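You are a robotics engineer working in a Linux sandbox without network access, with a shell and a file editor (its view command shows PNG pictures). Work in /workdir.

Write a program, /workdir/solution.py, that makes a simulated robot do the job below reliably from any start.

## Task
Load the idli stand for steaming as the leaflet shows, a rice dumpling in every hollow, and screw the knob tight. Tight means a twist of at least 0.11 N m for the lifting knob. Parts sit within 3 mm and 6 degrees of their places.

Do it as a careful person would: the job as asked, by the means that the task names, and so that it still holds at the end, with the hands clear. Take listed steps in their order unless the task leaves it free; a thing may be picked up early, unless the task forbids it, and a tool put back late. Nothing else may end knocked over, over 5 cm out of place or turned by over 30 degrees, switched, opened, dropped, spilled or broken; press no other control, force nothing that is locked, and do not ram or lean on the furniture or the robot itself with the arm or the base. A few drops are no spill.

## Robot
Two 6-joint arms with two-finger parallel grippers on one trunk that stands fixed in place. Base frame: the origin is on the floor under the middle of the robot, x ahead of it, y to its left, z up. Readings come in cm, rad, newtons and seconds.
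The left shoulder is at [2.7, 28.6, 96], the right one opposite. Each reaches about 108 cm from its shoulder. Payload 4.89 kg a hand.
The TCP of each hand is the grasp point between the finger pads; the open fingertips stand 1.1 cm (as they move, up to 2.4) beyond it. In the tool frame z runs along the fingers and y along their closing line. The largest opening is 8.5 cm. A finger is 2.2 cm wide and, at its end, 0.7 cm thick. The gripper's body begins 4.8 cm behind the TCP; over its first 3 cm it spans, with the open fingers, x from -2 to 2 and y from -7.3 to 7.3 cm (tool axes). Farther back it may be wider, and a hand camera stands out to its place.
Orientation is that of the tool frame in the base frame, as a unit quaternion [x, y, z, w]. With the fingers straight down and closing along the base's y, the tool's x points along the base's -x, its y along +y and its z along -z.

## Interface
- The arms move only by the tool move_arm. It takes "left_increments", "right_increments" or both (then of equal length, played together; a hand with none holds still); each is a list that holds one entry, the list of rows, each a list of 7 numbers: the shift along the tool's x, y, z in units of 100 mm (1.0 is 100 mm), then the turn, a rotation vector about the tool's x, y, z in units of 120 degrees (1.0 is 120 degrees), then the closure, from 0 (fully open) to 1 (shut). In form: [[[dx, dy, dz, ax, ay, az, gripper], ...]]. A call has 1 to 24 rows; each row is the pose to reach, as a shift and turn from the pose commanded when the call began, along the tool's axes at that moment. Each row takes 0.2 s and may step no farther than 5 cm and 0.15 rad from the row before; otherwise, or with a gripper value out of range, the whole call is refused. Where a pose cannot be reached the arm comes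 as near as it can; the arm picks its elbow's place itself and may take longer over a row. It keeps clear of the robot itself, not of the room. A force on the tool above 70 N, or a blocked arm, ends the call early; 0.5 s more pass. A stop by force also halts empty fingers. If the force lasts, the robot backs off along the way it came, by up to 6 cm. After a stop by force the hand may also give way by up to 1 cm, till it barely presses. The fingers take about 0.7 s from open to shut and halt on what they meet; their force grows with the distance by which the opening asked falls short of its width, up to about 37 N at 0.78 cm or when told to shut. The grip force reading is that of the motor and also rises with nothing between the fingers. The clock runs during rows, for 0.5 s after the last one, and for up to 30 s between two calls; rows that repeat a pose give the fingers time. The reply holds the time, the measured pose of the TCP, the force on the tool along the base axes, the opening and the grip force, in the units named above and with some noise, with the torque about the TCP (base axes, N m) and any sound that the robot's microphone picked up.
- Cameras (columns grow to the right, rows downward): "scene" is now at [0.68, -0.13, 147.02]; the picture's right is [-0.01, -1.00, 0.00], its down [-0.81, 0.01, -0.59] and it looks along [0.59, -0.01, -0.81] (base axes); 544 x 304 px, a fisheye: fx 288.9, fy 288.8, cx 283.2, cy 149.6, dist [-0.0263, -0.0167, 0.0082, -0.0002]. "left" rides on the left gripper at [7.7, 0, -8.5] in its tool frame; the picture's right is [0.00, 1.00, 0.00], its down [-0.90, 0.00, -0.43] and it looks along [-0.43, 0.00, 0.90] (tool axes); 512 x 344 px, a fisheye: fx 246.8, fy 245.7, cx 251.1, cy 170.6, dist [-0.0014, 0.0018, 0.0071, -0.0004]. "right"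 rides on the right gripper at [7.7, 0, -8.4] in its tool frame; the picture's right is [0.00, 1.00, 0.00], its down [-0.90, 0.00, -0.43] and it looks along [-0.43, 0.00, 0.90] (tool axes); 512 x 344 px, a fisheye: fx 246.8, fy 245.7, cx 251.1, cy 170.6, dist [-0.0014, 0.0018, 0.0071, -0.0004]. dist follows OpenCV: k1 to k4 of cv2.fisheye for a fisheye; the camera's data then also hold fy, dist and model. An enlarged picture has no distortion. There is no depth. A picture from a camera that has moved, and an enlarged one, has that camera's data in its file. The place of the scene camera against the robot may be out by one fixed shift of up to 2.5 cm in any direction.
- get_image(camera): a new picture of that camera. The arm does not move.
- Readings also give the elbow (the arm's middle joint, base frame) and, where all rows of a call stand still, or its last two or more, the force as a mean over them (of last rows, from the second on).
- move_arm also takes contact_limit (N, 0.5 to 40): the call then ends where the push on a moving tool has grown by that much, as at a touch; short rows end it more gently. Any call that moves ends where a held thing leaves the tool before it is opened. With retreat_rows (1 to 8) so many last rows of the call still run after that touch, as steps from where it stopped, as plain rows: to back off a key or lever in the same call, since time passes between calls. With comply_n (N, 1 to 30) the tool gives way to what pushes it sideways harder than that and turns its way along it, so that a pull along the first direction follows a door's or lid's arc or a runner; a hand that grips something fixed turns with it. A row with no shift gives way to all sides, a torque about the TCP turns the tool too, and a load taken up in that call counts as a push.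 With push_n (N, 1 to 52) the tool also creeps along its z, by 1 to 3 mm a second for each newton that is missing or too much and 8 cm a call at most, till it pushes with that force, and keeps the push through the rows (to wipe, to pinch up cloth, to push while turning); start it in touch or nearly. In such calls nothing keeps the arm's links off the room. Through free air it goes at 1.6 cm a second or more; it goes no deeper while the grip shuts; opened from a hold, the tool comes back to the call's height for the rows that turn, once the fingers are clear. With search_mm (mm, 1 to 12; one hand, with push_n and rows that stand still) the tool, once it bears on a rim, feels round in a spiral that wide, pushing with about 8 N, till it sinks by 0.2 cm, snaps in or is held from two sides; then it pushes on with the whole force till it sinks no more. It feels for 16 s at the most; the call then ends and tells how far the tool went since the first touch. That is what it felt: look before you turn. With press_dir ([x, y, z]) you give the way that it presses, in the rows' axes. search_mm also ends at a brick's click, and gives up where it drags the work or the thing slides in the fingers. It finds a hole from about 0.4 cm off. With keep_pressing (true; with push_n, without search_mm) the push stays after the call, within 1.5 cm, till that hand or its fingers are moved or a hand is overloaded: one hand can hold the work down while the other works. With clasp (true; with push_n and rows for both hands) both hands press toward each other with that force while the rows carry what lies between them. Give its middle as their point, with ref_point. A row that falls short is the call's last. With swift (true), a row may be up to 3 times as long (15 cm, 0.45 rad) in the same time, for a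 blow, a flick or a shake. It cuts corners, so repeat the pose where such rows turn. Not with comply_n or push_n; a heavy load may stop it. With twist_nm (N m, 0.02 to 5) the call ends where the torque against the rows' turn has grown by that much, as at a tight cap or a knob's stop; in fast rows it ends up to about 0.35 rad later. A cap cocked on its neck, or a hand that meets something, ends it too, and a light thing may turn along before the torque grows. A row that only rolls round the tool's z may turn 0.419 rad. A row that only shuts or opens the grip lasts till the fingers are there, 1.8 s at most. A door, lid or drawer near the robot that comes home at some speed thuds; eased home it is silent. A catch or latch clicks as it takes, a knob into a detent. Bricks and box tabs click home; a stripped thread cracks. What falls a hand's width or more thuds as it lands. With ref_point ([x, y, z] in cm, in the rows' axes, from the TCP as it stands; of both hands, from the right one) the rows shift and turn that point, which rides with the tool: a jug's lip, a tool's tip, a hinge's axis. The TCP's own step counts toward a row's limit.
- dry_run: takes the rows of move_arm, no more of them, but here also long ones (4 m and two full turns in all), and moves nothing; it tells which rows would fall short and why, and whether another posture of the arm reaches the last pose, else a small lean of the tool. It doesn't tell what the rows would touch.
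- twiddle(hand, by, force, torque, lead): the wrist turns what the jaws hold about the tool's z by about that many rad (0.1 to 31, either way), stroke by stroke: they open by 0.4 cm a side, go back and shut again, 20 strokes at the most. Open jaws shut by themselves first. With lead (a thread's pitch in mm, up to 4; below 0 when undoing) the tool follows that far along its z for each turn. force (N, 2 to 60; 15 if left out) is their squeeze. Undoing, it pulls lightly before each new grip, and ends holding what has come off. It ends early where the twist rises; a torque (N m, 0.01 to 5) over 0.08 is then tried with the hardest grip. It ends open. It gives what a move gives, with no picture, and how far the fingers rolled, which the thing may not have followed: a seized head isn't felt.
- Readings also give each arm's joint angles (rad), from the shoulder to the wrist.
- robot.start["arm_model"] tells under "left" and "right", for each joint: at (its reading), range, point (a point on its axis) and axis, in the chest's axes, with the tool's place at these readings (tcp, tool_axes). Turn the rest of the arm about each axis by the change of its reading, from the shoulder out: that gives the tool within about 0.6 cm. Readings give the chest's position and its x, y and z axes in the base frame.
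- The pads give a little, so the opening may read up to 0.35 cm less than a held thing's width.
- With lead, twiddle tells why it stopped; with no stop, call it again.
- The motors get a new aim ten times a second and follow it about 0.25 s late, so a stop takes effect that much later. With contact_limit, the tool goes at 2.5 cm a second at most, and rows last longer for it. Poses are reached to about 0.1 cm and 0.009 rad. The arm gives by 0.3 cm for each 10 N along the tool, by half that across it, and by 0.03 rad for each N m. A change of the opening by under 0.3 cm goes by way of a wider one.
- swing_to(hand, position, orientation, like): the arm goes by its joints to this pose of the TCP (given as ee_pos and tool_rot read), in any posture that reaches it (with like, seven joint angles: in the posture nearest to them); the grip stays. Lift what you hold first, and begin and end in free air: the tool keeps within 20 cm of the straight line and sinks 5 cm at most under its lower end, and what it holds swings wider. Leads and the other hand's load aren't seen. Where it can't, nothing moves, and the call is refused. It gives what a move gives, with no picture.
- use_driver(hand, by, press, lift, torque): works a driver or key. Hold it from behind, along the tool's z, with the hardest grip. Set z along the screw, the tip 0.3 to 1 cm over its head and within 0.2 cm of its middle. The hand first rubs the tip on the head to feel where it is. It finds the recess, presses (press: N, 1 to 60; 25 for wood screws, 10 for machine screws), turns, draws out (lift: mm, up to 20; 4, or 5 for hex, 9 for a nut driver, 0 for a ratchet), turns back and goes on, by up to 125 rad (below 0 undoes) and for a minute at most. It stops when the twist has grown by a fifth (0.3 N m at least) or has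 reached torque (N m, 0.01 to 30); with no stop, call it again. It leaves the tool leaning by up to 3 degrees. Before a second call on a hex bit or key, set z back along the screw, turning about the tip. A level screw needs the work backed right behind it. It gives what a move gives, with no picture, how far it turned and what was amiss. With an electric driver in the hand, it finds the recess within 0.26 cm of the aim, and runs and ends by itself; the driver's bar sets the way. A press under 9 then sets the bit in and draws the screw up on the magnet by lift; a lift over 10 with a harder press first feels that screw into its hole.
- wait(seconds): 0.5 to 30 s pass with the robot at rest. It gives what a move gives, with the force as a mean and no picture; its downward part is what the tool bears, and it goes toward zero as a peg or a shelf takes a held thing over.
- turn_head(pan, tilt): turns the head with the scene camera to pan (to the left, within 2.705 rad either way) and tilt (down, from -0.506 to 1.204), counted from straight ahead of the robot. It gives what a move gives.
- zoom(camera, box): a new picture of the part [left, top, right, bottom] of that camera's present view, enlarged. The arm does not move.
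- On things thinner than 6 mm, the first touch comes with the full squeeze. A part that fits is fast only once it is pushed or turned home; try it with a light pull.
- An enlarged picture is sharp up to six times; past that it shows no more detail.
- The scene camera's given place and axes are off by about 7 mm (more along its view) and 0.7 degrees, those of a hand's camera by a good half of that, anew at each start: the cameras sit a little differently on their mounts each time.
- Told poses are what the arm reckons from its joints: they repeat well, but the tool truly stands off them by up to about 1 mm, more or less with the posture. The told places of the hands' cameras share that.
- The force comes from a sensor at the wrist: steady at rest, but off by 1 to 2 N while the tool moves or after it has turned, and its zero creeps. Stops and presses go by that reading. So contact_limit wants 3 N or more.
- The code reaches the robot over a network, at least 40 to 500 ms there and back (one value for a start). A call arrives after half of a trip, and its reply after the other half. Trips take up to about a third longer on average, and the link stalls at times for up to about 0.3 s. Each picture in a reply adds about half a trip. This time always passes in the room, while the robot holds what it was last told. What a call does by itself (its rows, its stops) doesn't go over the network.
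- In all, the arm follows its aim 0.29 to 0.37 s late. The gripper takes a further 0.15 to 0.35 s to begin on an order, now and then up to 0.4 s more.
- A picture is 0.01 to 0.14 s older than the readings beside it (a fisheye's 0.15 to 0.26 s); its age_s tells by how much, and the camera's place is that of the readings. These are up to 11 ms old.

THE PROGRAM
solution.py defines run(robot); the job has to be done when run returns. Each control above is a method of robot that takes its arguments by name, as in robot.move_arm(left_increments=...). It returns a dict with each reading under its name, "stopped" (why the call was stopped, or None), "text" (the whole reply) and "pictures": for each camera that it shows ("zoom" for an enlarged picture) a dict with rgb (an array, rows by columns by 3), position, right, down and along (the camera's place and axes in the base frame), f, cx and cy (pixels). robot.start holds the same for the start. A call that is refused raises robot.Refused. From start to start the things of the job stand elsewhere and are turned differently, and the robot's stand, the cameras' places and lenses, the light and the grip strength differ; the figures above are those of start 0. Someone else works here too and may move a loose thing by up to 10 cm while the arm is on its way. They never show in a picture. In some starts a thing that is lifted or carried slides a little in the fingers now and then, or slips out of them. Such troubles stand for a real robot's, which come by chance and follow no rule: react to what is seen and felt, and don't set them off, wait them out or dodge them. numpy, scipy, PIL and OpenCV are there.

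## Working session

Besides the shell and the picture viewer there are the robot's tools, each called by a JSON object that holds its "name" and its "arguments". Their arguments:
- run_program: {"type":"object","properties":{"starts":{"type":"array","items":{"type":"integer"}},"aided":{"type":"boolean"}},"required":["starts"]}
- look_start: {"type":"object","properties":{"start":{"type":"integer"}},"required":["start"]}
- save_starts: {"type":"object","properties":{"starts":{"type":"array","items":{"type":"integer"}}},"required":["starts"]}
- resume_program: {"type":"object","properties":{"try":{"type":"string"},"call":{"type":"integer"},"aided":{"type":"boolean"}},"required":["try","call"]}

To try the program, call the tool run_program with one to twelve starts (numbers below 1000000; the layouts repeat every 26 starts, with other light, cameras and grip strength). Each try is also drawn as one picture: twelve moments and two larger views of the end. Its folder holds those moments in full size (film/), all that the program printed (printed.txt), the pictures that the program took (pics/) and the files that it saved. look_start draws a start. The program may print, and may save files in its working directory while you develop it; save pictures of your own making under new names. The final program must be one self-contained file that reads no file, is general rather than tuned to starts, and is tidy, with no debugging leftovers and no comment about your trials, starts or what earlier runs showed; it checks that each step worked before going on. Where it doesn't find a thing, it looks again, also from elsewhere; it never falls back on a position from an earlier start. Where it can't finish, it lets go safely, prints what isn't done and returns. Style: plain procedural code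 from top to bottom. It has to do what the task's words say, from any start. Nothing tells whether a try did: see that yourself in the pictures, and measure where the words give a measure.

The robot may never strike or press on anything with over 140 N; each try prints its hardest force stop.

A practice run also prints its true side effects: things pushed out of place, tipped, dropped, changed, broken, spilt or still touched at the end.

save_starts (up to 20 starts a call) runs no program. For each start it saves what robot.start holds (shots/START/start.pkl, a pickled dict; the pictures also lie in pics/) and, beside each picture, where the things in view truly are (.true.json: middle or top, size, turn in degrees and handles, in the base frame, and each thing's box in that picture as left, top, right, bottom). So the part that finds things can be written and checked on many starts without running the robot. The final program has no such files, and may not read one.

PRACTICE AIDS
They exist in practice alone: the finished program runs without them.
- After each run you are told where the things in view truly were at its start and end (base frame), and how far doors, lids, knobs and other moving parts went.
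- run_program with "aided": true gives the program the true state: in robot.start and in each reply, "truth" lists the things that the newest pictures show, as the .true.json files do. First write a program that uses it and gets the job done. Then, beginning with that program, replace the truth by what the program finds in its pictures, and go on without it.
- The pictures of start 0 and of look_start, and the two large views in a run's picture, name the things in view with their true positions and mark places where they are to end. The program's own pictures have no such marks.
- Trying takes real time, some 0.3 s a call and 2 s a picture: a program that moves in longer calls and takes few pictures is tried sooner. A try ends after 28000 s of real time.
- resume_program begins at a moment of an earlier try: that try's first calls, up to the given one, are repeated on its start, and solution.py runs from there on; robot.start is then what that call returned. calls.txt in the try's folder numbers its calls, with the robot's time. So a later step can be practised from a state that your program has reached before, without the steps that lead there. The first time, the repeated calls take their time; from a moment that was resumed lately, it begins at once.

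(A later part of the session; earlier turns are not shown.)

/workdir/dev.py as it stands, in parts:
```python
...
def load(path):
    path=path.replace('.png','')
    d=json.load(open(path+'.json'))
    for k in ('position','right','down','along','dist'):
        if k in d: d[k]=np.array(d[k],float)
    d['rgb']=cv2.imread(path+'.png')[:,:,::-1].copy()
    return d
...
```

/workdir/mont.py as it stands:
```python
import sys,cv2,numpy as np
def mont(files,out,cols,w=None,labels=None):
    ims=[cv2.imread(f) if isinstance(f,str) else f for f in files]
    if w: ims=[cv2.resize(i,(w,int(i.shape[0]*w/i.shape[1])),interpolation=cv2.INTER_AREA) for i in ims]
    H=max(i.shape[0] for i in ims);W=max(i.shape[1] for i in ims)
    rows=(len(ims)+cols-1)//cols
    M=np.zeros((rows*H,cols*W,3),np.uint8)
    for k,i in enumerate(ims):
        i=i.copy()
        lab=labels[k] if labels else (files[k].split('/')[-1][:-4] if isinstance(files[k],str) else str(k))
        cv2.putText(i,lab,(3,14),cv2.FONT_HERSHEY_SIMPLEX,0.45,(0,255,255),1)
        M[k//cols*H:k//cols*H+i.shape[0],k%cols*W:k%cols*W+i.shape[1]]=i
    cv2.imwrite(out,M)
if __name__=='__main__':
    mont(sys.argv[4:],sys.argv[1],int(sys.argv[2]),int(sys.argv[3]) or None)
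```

```bash
cd /workdir; ls runs/ runs/*start16 ; cd runs/*start16/pics; ls *.png | tr '\n' ' '; python3 ../../../mont.py /workdir/pics/m1.png 4 400 $(ls *.png | tail -n +4)
```

```text
runs/:
002_start1
004_start0
005_start0
006_start0
007_start0
008_start0
009_start0
010_start0
011_start0
012_start1
012_start16

runs/012_start16:
calls.txt
film
film.png
log.pkl
pics
printed.txt
solution.py
000_left.png 000_right.png 000_scene.png 004_left.png 005_zoom.png 006_zoom.png 007_right.png 008_zoom.png 009_zoom.png 012_right.png 014_right.png 017_right.png 019_right.png 022_right.png 024_right.png 028_left.png 031_left.png 033_left.png 036_left.png 038_left.png 041_left.png 
```

View /workdir/pics/m1.png

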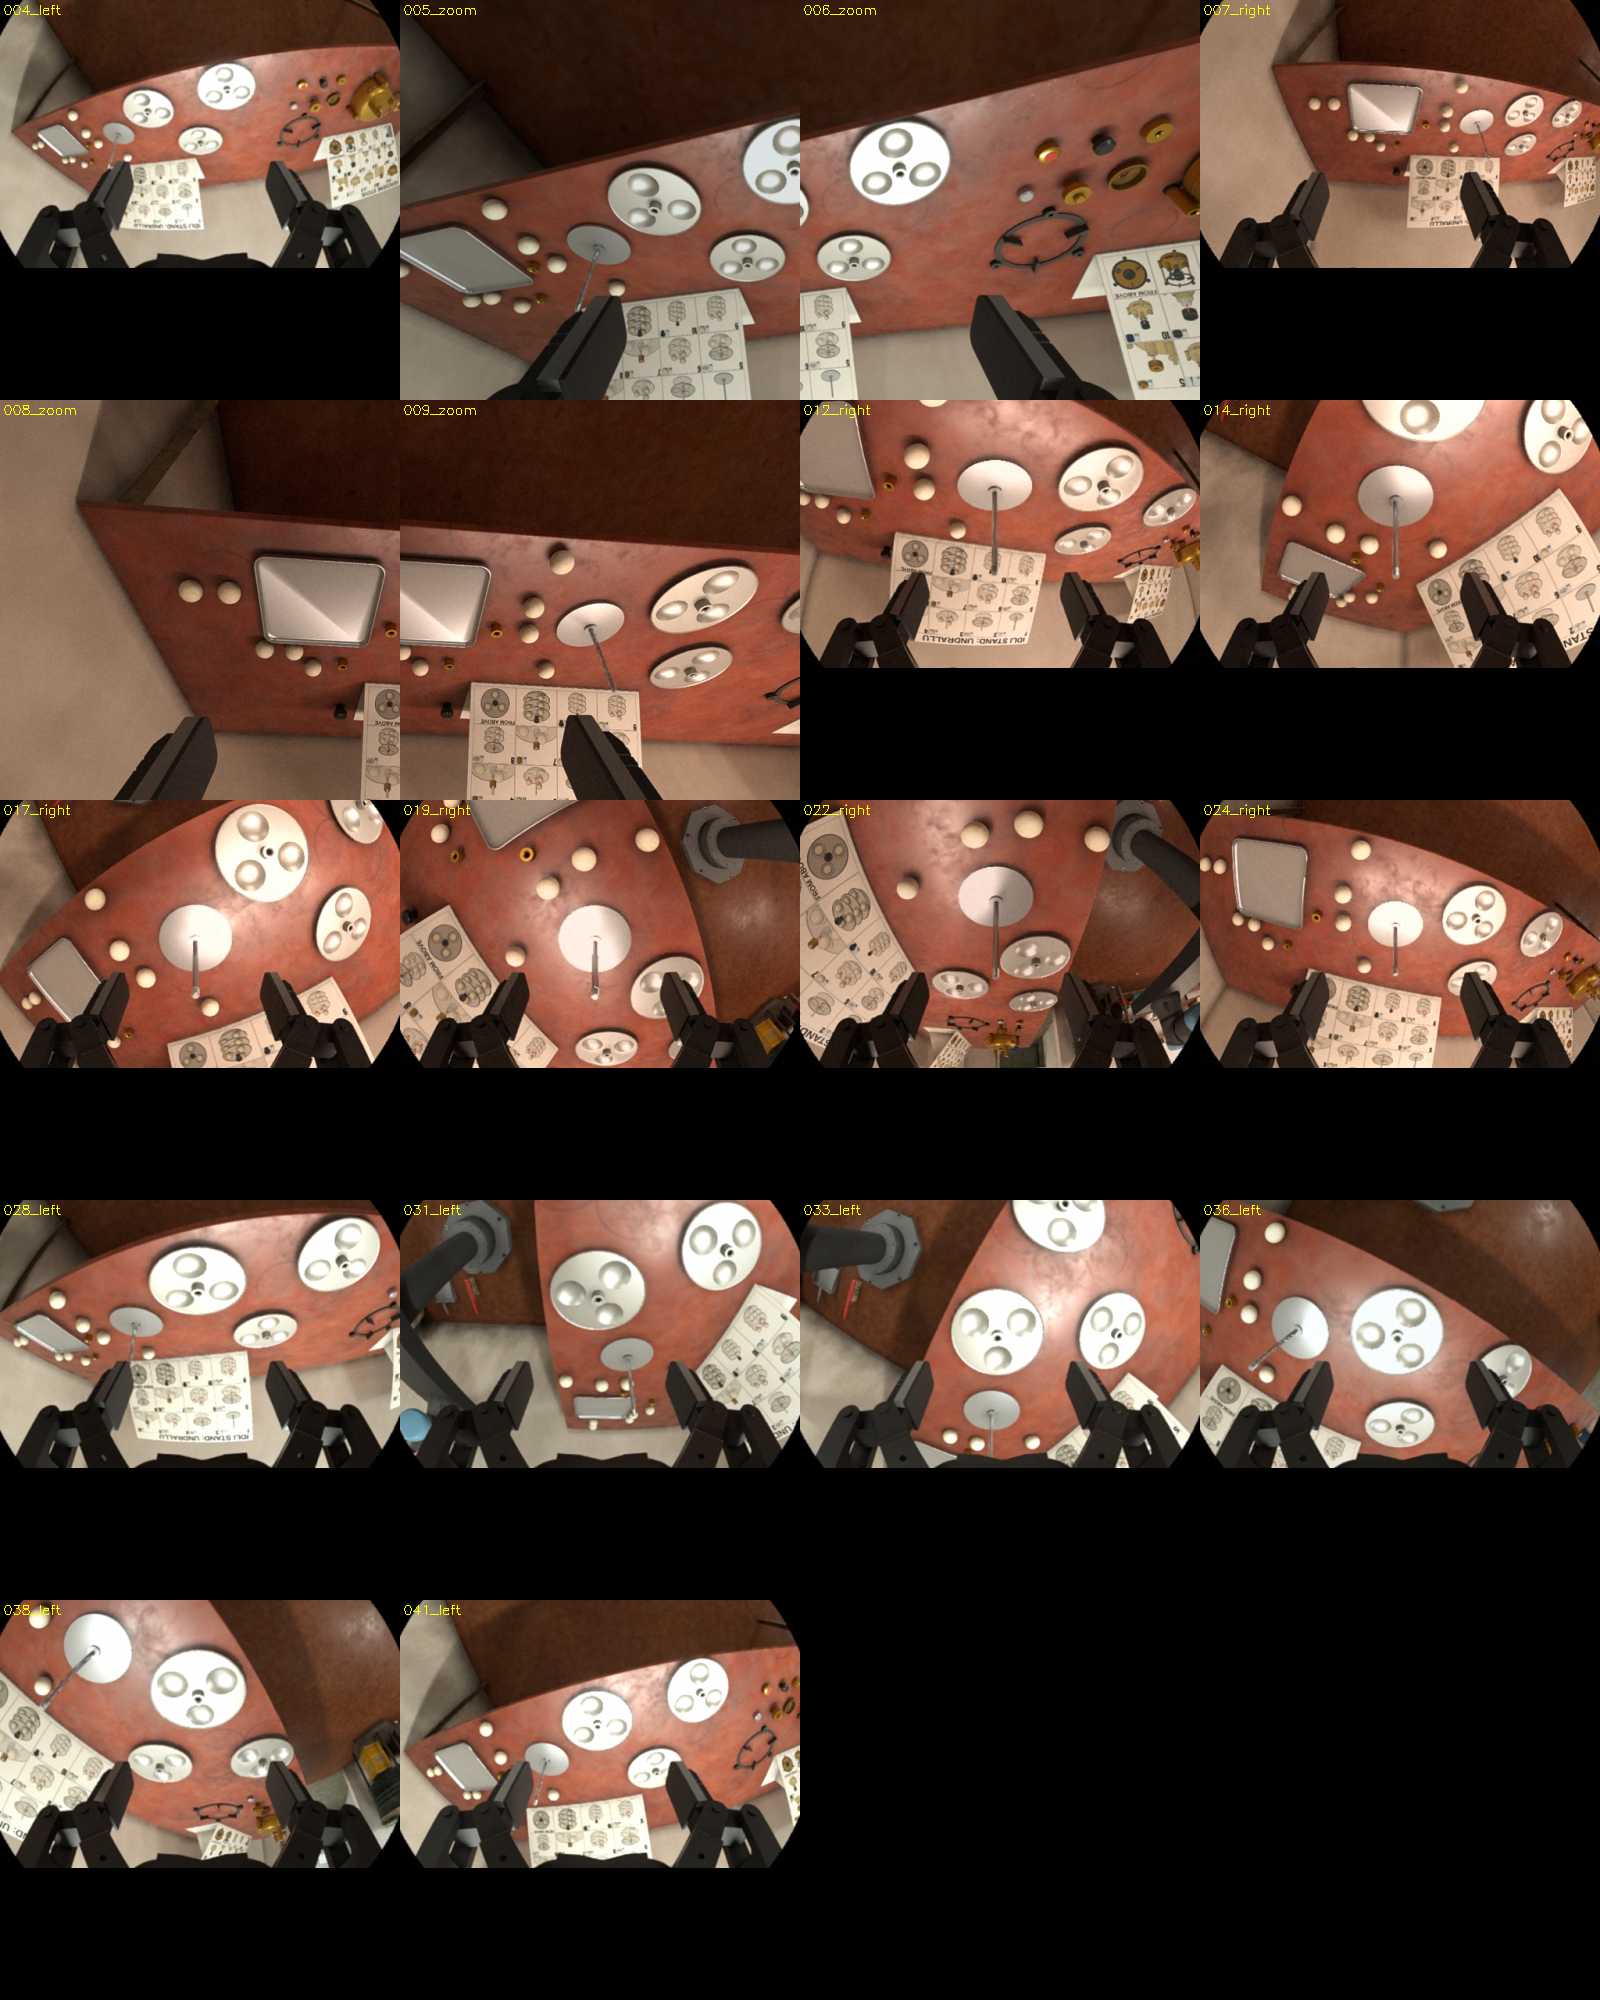

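```bash
cd /workdir && ls && cat src/a_head.py src/b_arm.py
```

```text
build.py
core.py
dev.py
dev_collect.py
lib0.py
mont.py
pics
runs
shots
solution.py
src
start0
t_truth.py
"""Load the idli stand in the leaflet's order and screw its knob tight.

Lengths are in cm and angles in rad. A pose is [x, y, z, heading, lean]: the TCP, the
direction in which the fingers point, and how far they lean from straight down. The
closing line of the fingers is always level.
"""
import itertools

import cv2
import numpy as np
from scipy.optimize import least_squares
from scipy.spatial.transform import Rotation

DEG = np.pi / 180
THIRD = 2 * np.pi / 3

# The table and the parts; heights count from a part's own underside.
TABLE = 74.0
FOOT_R, FOOT_H, COLLAR_H, ROD_R, ROD_H, PITCH_MM = 6.0, 0.6, 1.6, 0.4, 15.1, 1.25
PLATE_R, PLATE_H, FACE_H, RIM_H, HUB_R = 7.8, 2.8, 1.15, 1.3, 1.025
HOLLOW_R, HOLLOW_OUT, NEST_H = 2.5, 4.6, 2.05
SPACER_R, SPACER_H, MOUTH_R = 1.025, 1.9, 0.64
KNOB_R, KNOB_H, NECK_R, NECK_H = 1.7, 3.5, 1.05, 1.6
BALL_R = 1.72
TRAY_SIDE, TRAY_H, TRAY_FLOOR = 20.0, 1.4, 0.4
TIER = PLATE_H + SPACER_H

# The arms.
SIDE = {"left": -1, "right": 1}
UPPER_ARM, FOREARM, WRIST_OFFSET, WRIST_LINK, TOOL_LENGTH = 42.5, 39.2, 13.4, 10.0, 24.2
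FULL_OPENING = 8.5
REST = {"left": np.array([45.0, 32.0, 112.0, -15 * DEG, 25 * DEG]),
        "right": np.array([45.0, -36.0, 112.0, 5 * DEG, 25 * DEG])}


def wrap(angle, period=2 * np.pi):
    return (angle + period / 2) % period - period / 2


def unit(vectors):
    return vectors / np.linalg.norm(vectors, axis=-1, keepdims=True)


def bearing(angle):
    return np.stack([np.cos(angle), np.sin(angle), np.zeros_like(angle)], -1)


def raised(pose, height):
    return pose + np.array([0, 0, height, 0, 0])


def gap(a, b):
    return np.hypot(a[0] - b[0], a[1] - b[1])
# ---------------------------------------------------------------- the arm's geometry

def axes_of(pose):
    """The tool's x, y and z as columns, for one pose or an array of poses."""
    ch, sh = np.cos(pose[..., 3]), np.sin(pose[..., 3])
    cl, sl = np.cos(pose[..., 4]), np.sin(pose[..., 4])
    return np.stack([np.stack([-ch * cl, -sh * cl, -sl], -1),
                     np.stack([-sh, ch, 0 * ch], -1),
                     np.stack([ch * sl, sh * sl, -cl], -1)], -1)


def poses_at(point, in_tool, headings, leans):
    """All poses with these headings and leans that put a point of the tool on a point of the room."""
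    poses = np.array([[0, 0, 0, h, l] for l in np.atleast_1d(leans) for h in np.atleast_1d(headings)], float)
    poses[:, :3] = point - axes_of(poses) @ in_tool
    return poses


def shoulder(hand):
    return np.array([6.0, -42.0 * SIDE[hand], 96.0])


def straight_heading(hand, point):
    """The heading at which the fingers point along the arm."""
    way = point[:2] - shoulder(hand)[:2]
    return np.arctan2(way[1], way[0]) - SIDE[hand] * np.arcsin(WRIST_OFFSET / np.hypot(*way))


def posture(hand, poses):
    """The stretch that the arm has to spare (below 0: out of reach) and its two wrist housings."""
    axes = axes_of(poses)
    along = axes[..., 2]
    wrist = poses[:, :3] - TOOL_LENGTH * along - shoulder(hand)
    span = np.maximum(np.hypot(wrist[:, 0], wrist[:, 1]), WRIST_OFFSET + 1)
    plane = np.arctan2(wrist[:, 1], wrist[:, 0]) - SIDE[hand] * np.arcsin(WRIST_OFFSET / span)
    normal = bearing(plane + np.pi / 2)
    link = unit(np.cross(along, normal))
    inner = wrist - WRIST_LINK * link
    outer = inner - SIDE[hand] * WRIST_OFFSET * normal
    spare = UPPER_ARM + FOREARM - 0.4 - np.linalg.norm(outer, axis=1)
    roll = np.arccos(np.clip(-np.sum(link * axes[..., 0], 1), -1, 1))
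    awkward = (roll > 2.75) | (np.abs(np.sum(along * normal, 1)) > 0.8) | (span < 24)
    return np.where(awkward, -9.0, spare), inner + shoulder(hand), outer + shoulder(hand)


def tip_length(opening):
    """How far the fingertips stand beyond the TCP."""
    return 2.4 - 1.3 * ((opening - 1) / 7.5) ** 2


def hand_balls(opening):
    """The gripper as balls [x, y, z, radius] in the tool frame."""
    half, tip = opening / 2, tip_length(opening)
    finger = [[x, half + 0.35, tip - 0.35, 0.38] for x in (-0.75, 0, 0.75)]
    finger += [[x, half + 0.65, tip - back, 0.72] for x in (-0.45, 0.45) for back in (1.4, 2.2, 3.1)]
    finger += [[0, half + 1.1, tip - 4.4, 1.3], [0, half + 2.2, tip - 5.3, 1.3], [0, half / 2 + 3.8, -5.8, 1.4],
               [0, 5.0, -8.3, 1.6], [0, 2.3, -8.0, 2.1], [-4.4, 0.8, -9.7, 1.25], [-4.4, 0.8, -11.2, 1.25]]
    finger += [[x, half / 2 + 1.2, -5.0, 0.9] for x in (-1.0, 1.0)]
    body = [[0, 0, -7.6, 2.0], [8.0, 0, -10.2, 2.0], [5.0, 0, -11.6, 1.0], [0, 0, -24.2, 5.0]]
    body += [[0, 0, z, 4.0] for z in (-13.0, -16.0, -20.0)]
    return np.array(finger + [[x, -y, z, r] for x, y, z, r in finger] + body)


def distances(points, posts):
    """From each point to the nearest post [x, y, radius, top, rounding]; a post reaches down to the floor."""
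    out = np.hypot(points[..., 0, None] - posts[:, 0], points[..., 1, None] - posts[:, 1]) - posts[:, 2]
    over = points[..., 2, None] - posts[:, 3]
    outside = np.hypot(np.maximum(out, 0), np.maximum(over, 0))
    return np.min(outside + np.minimum(np.maximum(out, over), 0) - posts[:, 4], -1)


def clearance(job, hand, poses, balls, posts):
    """The least gap of the hand's balls and the wrist to the posts, the wall and the table, for each pose."""
    _, inner, outer = posture(hand, poses)
    points = poses[:, None, :3] + np.einsum("nij,kj->nki", axes_of(poses), balls[:, :3])
    points = np.concatenate([points, inner[:, None], outer[:, None], (inner + outer)[:, None] / 2], 1)
    radii = np.concatenate([balls[:, 3], [6.0, 7.0, 5.0]])
    behind = np.concatenate([balls[:, 2] < -7, [True] * 3])
    least = np.minimum(points[..., 1] - job["wall"], np.where(behind, points[..., 2] - TABLE, 99))
    low, high = points.min((0, 1)) - 12, points.max((0, 1)) + 12
    near = posts[np.all((posts[:, :2] + posts[:, 2:3] > low[:2]) & (posts[:, :2] - posts[:, 2:3] < high[:2]), 1)]
    if len(near):
        for first in range(0, len(poses), 200):
            part = slice(first, first + 200)
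            least[part] = np.minimum(least[part], distances(points[part], near))
    return np.min(least - radii, 1)


def along_path(poses, step, turn=0.12):
    """Poses at even steps along straight legs through the given poses, without the first."""
    legs = []
    for a, b in zip(poses[:-1], poses[1:]):
        count = int(np.ceil(max(np.linalg.norm(b[:3] - a[:3]) / step, np.hypot(*(b[3:] - a[3:])) / turn, 1)))
        legs.append(a + (b - a) * np.linspace(0, 1, count + 1)[1:, None])
    return np.concatenate(legs)


# ---------------------------------------------------------------- moving

def tool_axes(job, hand):
    return Rotation.from_quat(job["now"][hand + "_tool_rot"]).as_matrix()


def pose_of(job, hand):
    axes = tool_axes(job, hand)
    heading = straight_heading(hand, np.array(job["now"][hand + "_ee_pos"]))
    heading += wrap(np.arctan2(-axes[0, 1], axes[1, 1]) - heading)
    lean = np.arctan2(axes[:, 2] @ bearing(heading), -axes[2, 2])
    return np.array([*job["now"][hand + "_ee_pos"], heading, lean])


def send(job, hand, rows, **options):
    rows = [[float(v) for v in row] + [float(job["closure"][hand])] for row in rows]
    job["now"] = job["robot"].move_arm(**{hand + "_increments": [rows]}, **options)
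    return job["now"]["stopped"]


def move(job, hand, poses, step=3.5, **options):
    """Go through the poses on straight legs and come to rest. Gives the reason if the arm was stopped."""
    path = list(along_path([pose_of(job, hand), *poses], step))
    path += [path[-1]] * 2
    place, axes = np.array(job["now"][hand + "_ee_pos"]), tool_axes(job, hand)
    for first in range(0, len(path), 24):
        part = path[first:first + 24]
        rows = [[*(axes.T @ (pose[:3] - place) / 10),
                 *(Rotation.from_matrix(axes.T @ axes_of(pose)).as_rotvec() / THIRD)] for pose in part]
        stopped = send(job, hand, rows, **options)
        if stopped:
            return stopped
        place, axes = part[-1][:3], axes_of(part[-1])
    return None


def set_fingers(job, hand, opening):
    job["closure"][hand] = np.clip(1 - opening / FULL_OPENING, 0, 1)
    send(job, hand, [[0] * 6] * 3)
    return job["now"][hand + "_grip_width"]
```

```bash
cd /workdir && cat dev.py lib0.py build.py dev_collect.py mont.py; ls runs; ls runs/012_start1 runs/012_start1/pics
```

```text
import json,cv2,numpy as np,pickle,glob
from lib0 import project
def load(path):
    path=path.replace('.png','')
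    d=json.load(open(path+'.json'))
    for k in ('position','right','down','along','dist'):
        if k in d: d[k]=np.array(d[k],float)
    d['rgb']=cv2.imread(path+'.png')[:,:,::-1].copy()
    return d
def rays(pic,uv):
    uv=np.atleast_2d(np.array(uv,float))
    x=(uv[:,0]-pic['cx'])/pic['f']; y=(uv[:,1]-pic['cy'])/pic.get('fy',pic['f'])
    if pic.get('model')=='fisheye':
        td=np.hypot(x,y)+1e-12;t=td.copy();k=pic['dist']
        for _ in range(10): t=td/(1+k[0]*t**2+k[1]*t**4+k[2]*t**6+k[3]*t**8)
        x,y,z=np.sin(t)*x/td,np.sin(t)*y/td,np.cos(t)
    else: z=np.ones_like(x)
    d=np.outer(x,pic['right'])+np.outer(y,pic['down'])+np.outer(z,pic['along'])
    return d/np.linalg.norm(d,axis=1)[:,None]
def onplane(pic,uv,z):
    d=rays(pic,uv); return pic['position']+d*((z-pic['position'][2])/d[:,2])[:,None]
def topview(pic,z,x0,x1,y0,y1,s):
    xs=np.arange(x1,x0,-1/s);ys=np.arange(y1,y0,-1/s)
    X,Y=np.meshgrid(xs,ys,indexing='ij')
    uv=project(pic,np.stack([X.ravel(),Y.ravel(),np.full(X.size,z)],1)).reshape(*X.shape,2).astype(np.float32)
    return cv2.remap(pic['rgb'],uv[...,0],uv[...,1],cv2.INTER_LINEAR)
def truth(s):
    th={}
    for c in ['scene','left','right']:
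        for t in json.load(open(f'shots/{s}/pics/000_{c}.true.json'))['things']:
            th[(t['name'],tuple(t['centre']))]=t
    return list(th.values())
import numpy as np, cv2
from scipy.spatial.transform import Rotation as Rot
DOWN = Rot.from_quat([0,1,0,0]).as_matrix()
def Rz(a): return Rot.from_rotvec([0,0,a]).as_matrix()
def tool(yaw=0., pitch=0.):
    return Rz(yaw) @ DOWN @ Rot.from_rotvec([0,pitch,0]).as_matrix()
class Arm: pass
def init(robot):
    S={}
    for h in ('left','right'):
        S[h]=dict(p=np.array(robot.start[h+'_ee_pos'],float),R=Rot.from_quat(robot.start[h+'_tool_rot']).as_matrix(),g=0.)
    return S
def go(robot,S,h,p,R=None,g=None,step=4.,hold=0,**kw):
    a=S[h]; p=np.array(p,float); R=a['R'] if R is None else R; g=a['g'] if g is None else g
    rv=Rot.from_matrix(a['R'].T@R).as_rotvec()
    n=max(1,int(np.ceil(max(np.linalg.norm(p-a['p'])/step,np.linalg.norm(rv)/0.14))))
    p0,R0=a['p'].copy(),a['R'].copy()
    poses=[(p0+(p-p0)*k/n,R0@Rot.from_rotvec(rv*k/n).as_matrix()) for k in range(1,n+1)]+[(p,R)]*hold
    for i in range(0,len(poses),24):
        rows=[list(a['R'].T@(q-a['p'])/10)+list(Rot.from_matrix(a['R'].T@Q).as_rotvec()/np.radians(120))+[g] for q,Q in poses[i:i+24]]
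        r=robot.move_arm(**{h+'_increments':[[[float(x) for x in row] for row in rows]]},**kw)
        a['p'],a['R']=poses[i:i+24][-1]; a['g']=g
        if r['stopped']:
            print('stopped',r['stopped'])
            a['p']=np.array(r[h+'_ee_pos']);a['R']=Rot.from_quat(r[h+'_tool_rot']).as_matrix()
            break

    return r
def project(pic,P):
    d=np.atleast_2d(P)-pic['position']
    x,y,z=d@pic['right'],d@pic['down'],d@pic['along']
    if pic.get('model')=='fisheye':
        r=np.hypot(x,y)+1e-9; t=np.arctan2(r,z); k=pic['dist']
        td=t*(1+k[0]*t**2+k[1]*t**4+k[2]*t**6+k[3]*t**8)
        return np.stack([pic['f']*td*x/r+pic['cx'],pic['fy']*td*y/r+pic['cy']],-1)
    return np.stack([pic['f']*x/z+pic['cx'],pic['f']*y/z+pic['cy']],-1)
def zoom_at(robot,cam,pic,P,half):
    u,v=project(pic,P)[0]
    H,W=pic['rgb'].shape[:2]
    u=np.clip(u,half,W-half);v=np.clip(v,half,H-half)
    return robot.zoom(camera=cam,box=[int(u-half),int(v-half),int(u+half),int(v+half)])['pictures']['zoom']
def tilted(az,tilt,roll=0.):
    """fingers lean by tilt toward azimuth az; camera on the low side for roll 0"""
    return Rz(az) @ Rot.from_rotvec([0,-tilt,0]).as_matrix() @ DOWN @ Rz(roll)
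def wrap(a): return (a+np.pi)%(2*np.pi)-np.pi
def ik(hand,p,R):
    s=1 if hand=='right' else -1
    B=np.array([6,-42*s,96.]); z=R[:,2]; W=np.asarray(p)-24.2*z-B
    d=np.hypot(W[0],W[1])
    psi=np.arctan2(W[1],W[0])-s*np.arcsin(13.4/d)
    u=np.array([np.cos(psi),np.sin(psi),0]); n=np.array([-u[1],u[0],0])
    a5=np.cross(z,n); a5/=np.linalg.norm(a5)
    w1=W-10*a5
    r,h=w1@u,w1[2]; L=np.hypot(r,h)
    j7=np.arctan2(np.cross(-a5,R[:,0])@z,-a5@R[:,0])
    return dict(reach=L,psi=psi,j6=np.arccos(-z@n),j7=j7,w1=B+w1-s*13.4*n,W=B+W)
def show(r,h):
    print('  ',r['time'],r['stopped'],r[h+'_ee_pos'],r[h+'_tool_rot'],'F',r[h+'_wrist_force'],'T',r[h+'_ft_torque'],'w',r[h+'_grip_width'],r[h+'_grasp_force'],'q',r[h+'_joint angles'])
def things(robot,cam='scene',names=('plate','stand')):
    r=robot.get_image(camera=cam)
    T=r.get('truth',[])
    if isinstance(T,dict): T=T['things']
    for t in T:
        if any(n in t['name'] for n in names): print('     truth',t['name'],t['centre'],t['yaw'],t['tilt'],t['foot_top_z'])
    return r['pictures'][cam],T
def ext(w): return np.interp(w,[0,2,3.5,5,6.5,8.5],[2.4,2.37,2.25,2.05,1.7,1.1])
def near(T,name,xy):
    L=[t for t in T if name in t['name']]
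    return min(L,key=lambda t:np.hypot(t['centre'][0]-xy[0],t['centre'][1]-xy[1]))
def hollows(c,yaw): return [np.array(c[:2])+4.5*np.array([np.cos(np.radians(yaw-90+120*k)),np.sin(np.radians(yaw-90+120*k))]) for k in range(3)]
def onstand(robot,c):
    pic,T=things(robot,names=())
    for t in T:
        d=np.array(t['centre'][:2])-c
        if np.hypot(*d)<8: print('     truth',t['name'],np.round(d,2),'r %.2f a %.1f'%(np.hypot(*d),np.degrees(np.arctan2(d[1],d[0]))),t['centre'][2],t['yaw'],t['tilt'],t['foot_top_z'])
    return pic,T
def show(r,h):
    print('  ',r['time'],(r['stopped'] or '')[:60],r[h+'_ee_pos'],'F',r[h+'_wrist_force'],'T',r[h+'_ft_torque'],'w',r[h+'_grip_width'],r[h+'_grasp_force'])
def thread(robot,S,h,C,src,zc,az0,az1,th,seat):
    R=tilted(np.radians(az0),np.radians(th))
    tcp=np.array([*src,zc])-2.37*R[:,2]-1.1*R[:,0]
    go(robot,S,h,tcp+[-4,0,20],R,g=0.5)
    go(robot,S,h,tcp+[0,0,7],R)
    go(robot,S,h,tcp,R)
    show(go(robot,S,h,tcp,R,g=1,hold=3),h)
    go(robot,S,h,tcp+[0,0,16.5],R)
    R=tilted(np.radians(az1),np.radians(th))
    tcp=np.array([*C,zc])-2.37*R[:,2]-1.1*R[:,0]
    go(robot,S,h,tcp+[0,0,16.5],R)
    show(go(robot,S,h,tcp+[0,0,16],R),h)
    show(go(robot,S,h,tcp+[0,0,seat-74-0.5],R,step=1,contact_limit=6),h)
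    go(robot,S,h,S[h]['p'],R,g=0.65,hold=2)
    go(robot,S,h,S[h]['p']+[0,0,12],R)
    go(robot,S,h,[60,30 if h=='left' else -40,102],R)
    onstand(robot,C)
import sys,glob
parts=[open(f).read().strip('\n') for f in sorted(glob.glob('src/*.py'))]
parts+=[open(f).read().strip('\n') for f in sys.argv[1:]]
open('solution.py','w').write('\n\n\n'.join(parts)+'\n')
open('core.py','w').write('\n\n\n'.join(parts[:len(parts)-len(sys.argv[1:])])+'\n')
import pickle
def run(robot):
    job=dict(robot=robot,now=robot.start,closure=dict(left=0,right=0),wall=-66)
    log=[]
    def shot(tag,cam,box=None):
        r=robot.get_image(camera=cam) if box is None else robot.zoom(camera=cam,box=box)
        p=dict(r['pictures'][cam if box is None else 'zoom']);p.pop('rgb')
        log.append(dict(tag=tag,cam=cam,pic=p,truth=r.get('truth'),now={k:v for k,v in job['now'].items() if k not in('pictures','text','truth','arm_model')}))
        return r
    T=[]
    for h in ('left','right'):
        move(job,h,[raised(pose_of(job,h),5),REST[h]])
    for h in ('left','right'):
        T+=shot('rest',h)['truth']
        for box in ([70,40,290,260],[220,40,440,260]):
            shot('survey',h,box)
    stand=np.array([t for t in T if 'stand' in t['name']][0]['centre']);stand[2]=TABLE+0.6
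    plate=np.array(min([t for t in T if 'plate' in t['name']],key=lambda t:gap(t['centre'],[68,15]))['centre'])
    for h,c in (('right',stand),('left',plate)):
        a0=straight_heading(h,c)
        for da,lean,down,height in ((0,35,48,21),(-70,20,35,26),(-45,-5,22,30),(45,-5,22,30),(70,20,35,26),(0,10,33,36)):
            for extra in range(0,40,3):
                cam=c-bearing(np.array(a0+da*DEG))*height*np.tan(down*DEG)+[0,0,height]
                pose=poses_at(cam,np.array([7.7,0,-8.5]),a0+da*DEG,lean*DEG)
                if posture(h,pose)[0][0]>1: break
                da*=0.92; lean+=2; down+=2
            pose=pose[0]; pose[2]=max(pose[2],94)
            print(h,np.round(pose[:3]),np.round(pose[3:]/DEG),move(job,h,[pose]),np.round(pose_of(job,h)-pose,3)) if 0 else move(job,h,[pose])
            shot('calib',h)
        move(job,h,[REST[h]])
    pickle.dump(log,open('log.pkl','wb'))
import sys,cv2,numpy as np
def mont(files,out,cols,w=None,labels=None):
    ims=[cv2.imread(f) if isinstance(f,str) else f for f in files]
    if w: ims=[cv2.resize(i,(w,int(i.shape[0]*w/i.shape[1])),interpolation=cv2.INTER_AREA) for i in ims]
    H=max(i.shape[0] for i in ims);W=max(i.shape[1] for i in ims)
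    rows=(len(ims)+cols-1)//cols
    M=np.zeros((rows*H,cols*W,3),np.uint8)
    for k,i in enumerate(ims):
        i=i.copy()
        lab=labels[k] if labels else (files[k].split('/')[-1][:-4] if isinstance(files[k],str) else str(k))
        cv2.putText(i,lab,(3,14),cv2.FONT_HERSHEY_SIMPLEX,0.45,(0,255,255),1)
        M[k//cols*H:k//cols*H+i.shape[0],k%cols*W:k%cols*W+i.shape[1]]=i
    cv2.imwrite(out,M)
if __name__=='__main__':
    mont(sys.argv[4:],sys.argv[1],int(sys.argv[2]),int(sys.argv[3]) or None)
002_start1
004_start0
005_start0
006_start0
007_start0
008_start0
009_start0
010_start0
011_start0
012_start1
012_start16
runs/012_start1:
calls.txt
film
film.png
log.pkl
pics
printed.txt
solution.py

runs/012_start1/pics:
000_left.json
000_left.png
000_right.json
000_right.png
000_scene.json
000_scene.png
004_left.json
004_left.png
005_zoom.json
005_zoom.png
006_zoom.json
006_zoom.png
007_right.json
007_right.png
008_zoom.json
008_zoom.png
009_zoom.json
009_zoom.png
012_right.json
012_right.png
014_right.json
014_right.png
017_right.json
017_right.png
019_right.json
019_right.png
022_right.json
022_right.png
024_right.json
024_right.png
028_left.json
028_left.png
031_left.json
031_left.png
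033_left.json
033_left.png
036_left.json
036_left.png
038_left.json
038_left.png
041_left.json
041_left.png
```

```bash
cd /workdir && cat runs/012_start1/calls.txt | cut -c1-150; cat runs/012_start1/printed.txt | head -30; python3 -c "
import pickle
L=pickle.load(open('runs/012_start1/log.pkl','rb'))
for e in L:
    st=[t for t in (e['truth'] or []) if 'stand' in t['name']]
    print(e['tag'],e['cam'],e['now']['time'],e['now']['right_ee_pos'],e['now']['left_ee_pos'],[ (t['centre'],t['yaw']) for t in st], len(e['truth'] or []))
print(L[0]['truth'][:3]); print(L[0]['pic'])
"
```

```text
1 3.4 s move_arm
2 6.1 s move_arm
3 6.3 s get_image
4 6.6 s zoom
5 6.9 s zoom
6 7.2 s get_image
7 7.5 s zoom
8 7.8 s zoom
9 11.8 s move_arm
10 12.0 s get_image
11 15.6 s move_arm
12 15.8 s get_image
13 18.4 s move_arm
14 18.6 s get_image
15 22.6 s move_arm
16 22.8 s get_image
17 25.4 s move_arm
18 25.6 s get_image
19 29.2 s move_arm
20 29.4 s get_image
21 33.1 s move_arm
22 36.0 s move_arm
23 36.2 s get_image
24 39.9 s move_arm
25 40.0 s get_image
26 42.6 s move_arm
27 42.8 s get_image
28 47.0 s move_arm
29 47.5 s get_image
30 50.0 s move_arm
31 50.2 s get_image
32 53.8 s move_arm
33 54.0 s get_image
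34 56.6 s move_arm
rest left 6.1 [45.01, -35.98, 111.98] [45.02, 31.92, 112.0] [([90.1, -11.4, 81.5], -90.0)] 16
survey left 6.1 [45.01, -35.98, 111.98] [45.02, 31.92, 112.0] [([90.1, -11.4, 81.5], -90.0)] 16
survey left 6.1 [45.01, -35.98, 111.98] [45.02, 31.92, 112.0] [([90.1, -11.4, 81.5], -90.0)] 16
rest right 6.1 [45.01, -35.98, 111.98] [45.02, 31.92, 112.0] [([90.1, -11.4, 81.5], -90.0)] 15
survey right 6.1 [45.01, -35.98, 111.98] [45.02, 31.92, 112.0] [([90.1, -11.4, 81.5], -90.0)] 16
survey right 6.1 [45.01, -35.98, 111.98] [45.02, 31.92, 112.0] [([90.1, -11.4, 81.5], -90.0)] 15
calib right 11.8 [78.19, -13.93, 93.9] [45.02, 31.93, 112.0] [([90.1, -11.4, 81.5], -90.0)] 16
calib right 15.6 [85.91, -4.45, 95.3] [45.02, 31.93, 112.0] [([91.0, -6.1, 81.5], -80.0)] 16
calib right 18.4 [84.78, -8.36, 95.69] [45.02, 31.92, 112.0] [([91.0, -6.1, 81.5], -80.0)] 16
calib right 22.6 [87.27, -15.72, 95.53] [45.02, 31.92, 112.0] [([91.0, -6.1, 81.5], -80.0)] 16
calib right 25.4 [88.94, -19.42, 95.27] [45.02, 31.92, 112.0] [([91.0, -6.1, 81.5], -80.0)] 16
calib right 29.2 [76.04, -14.19, 103.57] [45.01, 31.92, 112.0] [([91.0, -6.1, 81.5], -80.0)] 16
calib left 36.0 [45.01, -35.88, 111.98] [58.89, 20.25, 93.96] [([91.0, -6.1, 81.5], -80.0)] 16
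calib left 39.9 [45.01, -35.88, 111.98] [69.37, 26.21, 96.11] [([91.0, -6.1, 81.5], -80.0)] 16
calib left 42.6 [45.01, -35.88, 111.98] [67.87, 22.53, 96.24] [([91.0, -6.1, 81.5], -80.0)] 16
calib left 47.0 [45.01, -35.88, 111.98] [66.68, 15.2, 96.27] [([91.0, -6.1, 81.5], -80.0)] 16
calib left 50.0 [45.01, -35.89, 111.98] [67.03, 11.23, 96.06] [([91.0, -6.1, 81.5], -80.0)] 16
calib left 53.8 [45.01, -35.88, 111.98] [56.75, 20.56, 104.43] [([91.0, -6.1, 81.5], -80.0)] 16
[{'name': 'stand foot', 'centre': [90.1, -11.4, 81.5], 'size': [12.0, 12.0, 15.1], 'yaw': -90.0, 'tilt': 0, 'foot_top_z': [74.0, 89.1]}, {'name': 'idli plate', 'centre': [70.1, -0.1, 75.4], 'size': [15.6, 15.6, 2.8], 'yaw': -91.0, 'tilt': 0, 'foot_top_z': [74.0, 76.8]}, {'name': 'rice dumpling', 'centre': [63.4, -31.2, 75.7], 'size': [3.6, 3.4, 3.3], 'yaw': 147.0, 'tilt': 0, 'foot_top_z': [74.0, 77.3]}]
{'position': array([ 34.81,  34.69, 116.41]), 'right': array([ 0.2575,  0.9663, -0.0011]), 'down': array([ 0.6148, -0.163 ,  0.7716]), 'along': array([ 0.7455, -0.1994, -0.636 ]), 'f': 246.8, 'cx': 251.1, 'cy': 170.6, 'fy': 245.7, 'dist': array([-0.0014,  0.0018,  0.0071, -0.0004]), 'model': 'fisheye', 'age_s': 0.217}
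```

View /workdir/runs/012_start1/film.png

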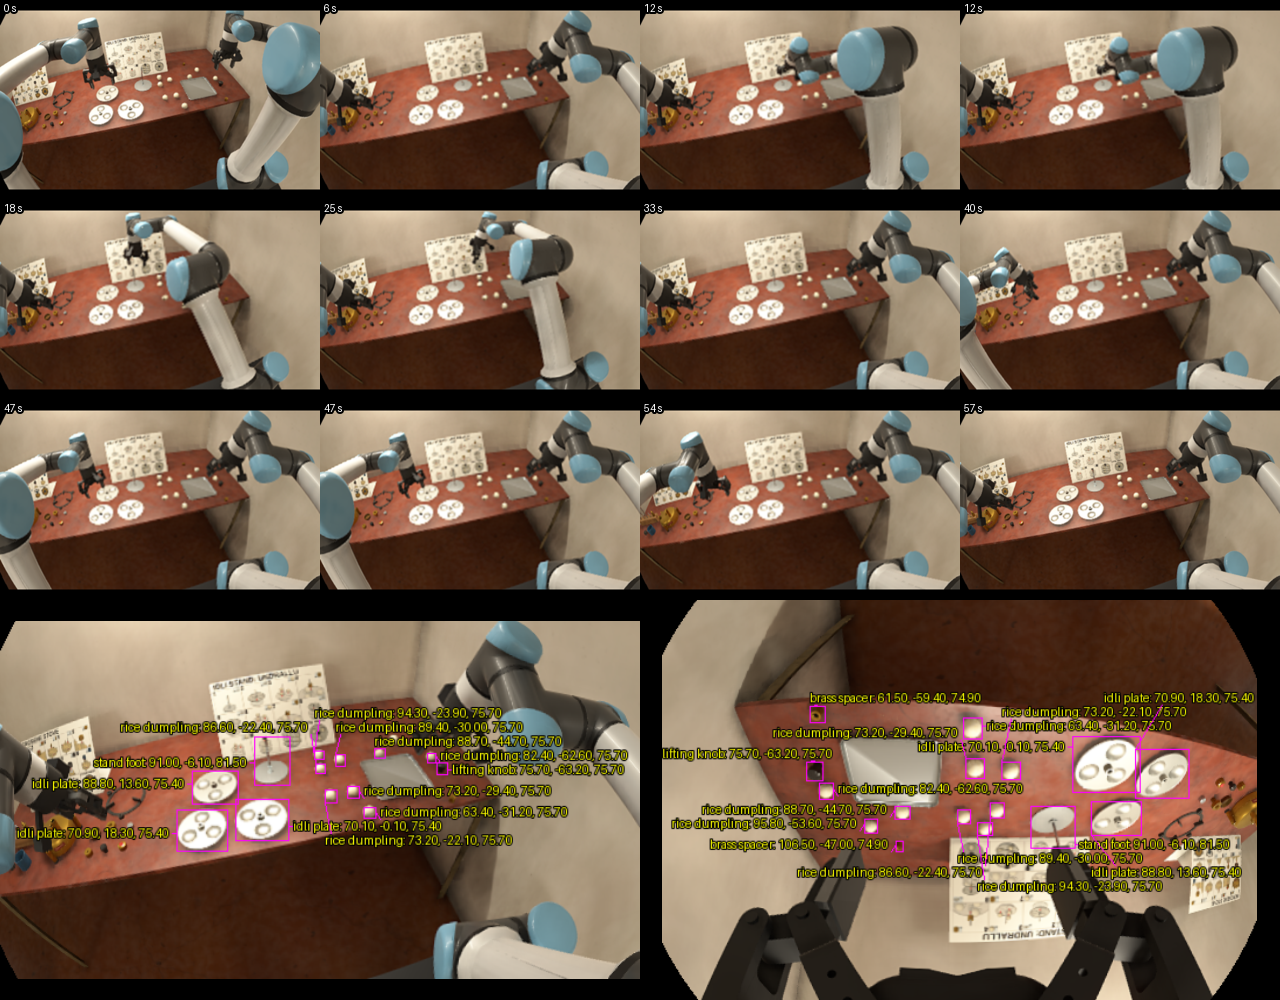

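```bash
cd /workdir && python3 mont.py /tmp/m.png 5 330 $(for s in $(seq 0 24); do echo shots/$s/pics/000_scene.png; done); python3 mont.py /tmp/m2.png 3 0 runs/012_start1/pics/00{4_left,5_zoom,6_zoom,7_right,8_zoom,9_zoom}.png
```

```text
(no output)
```

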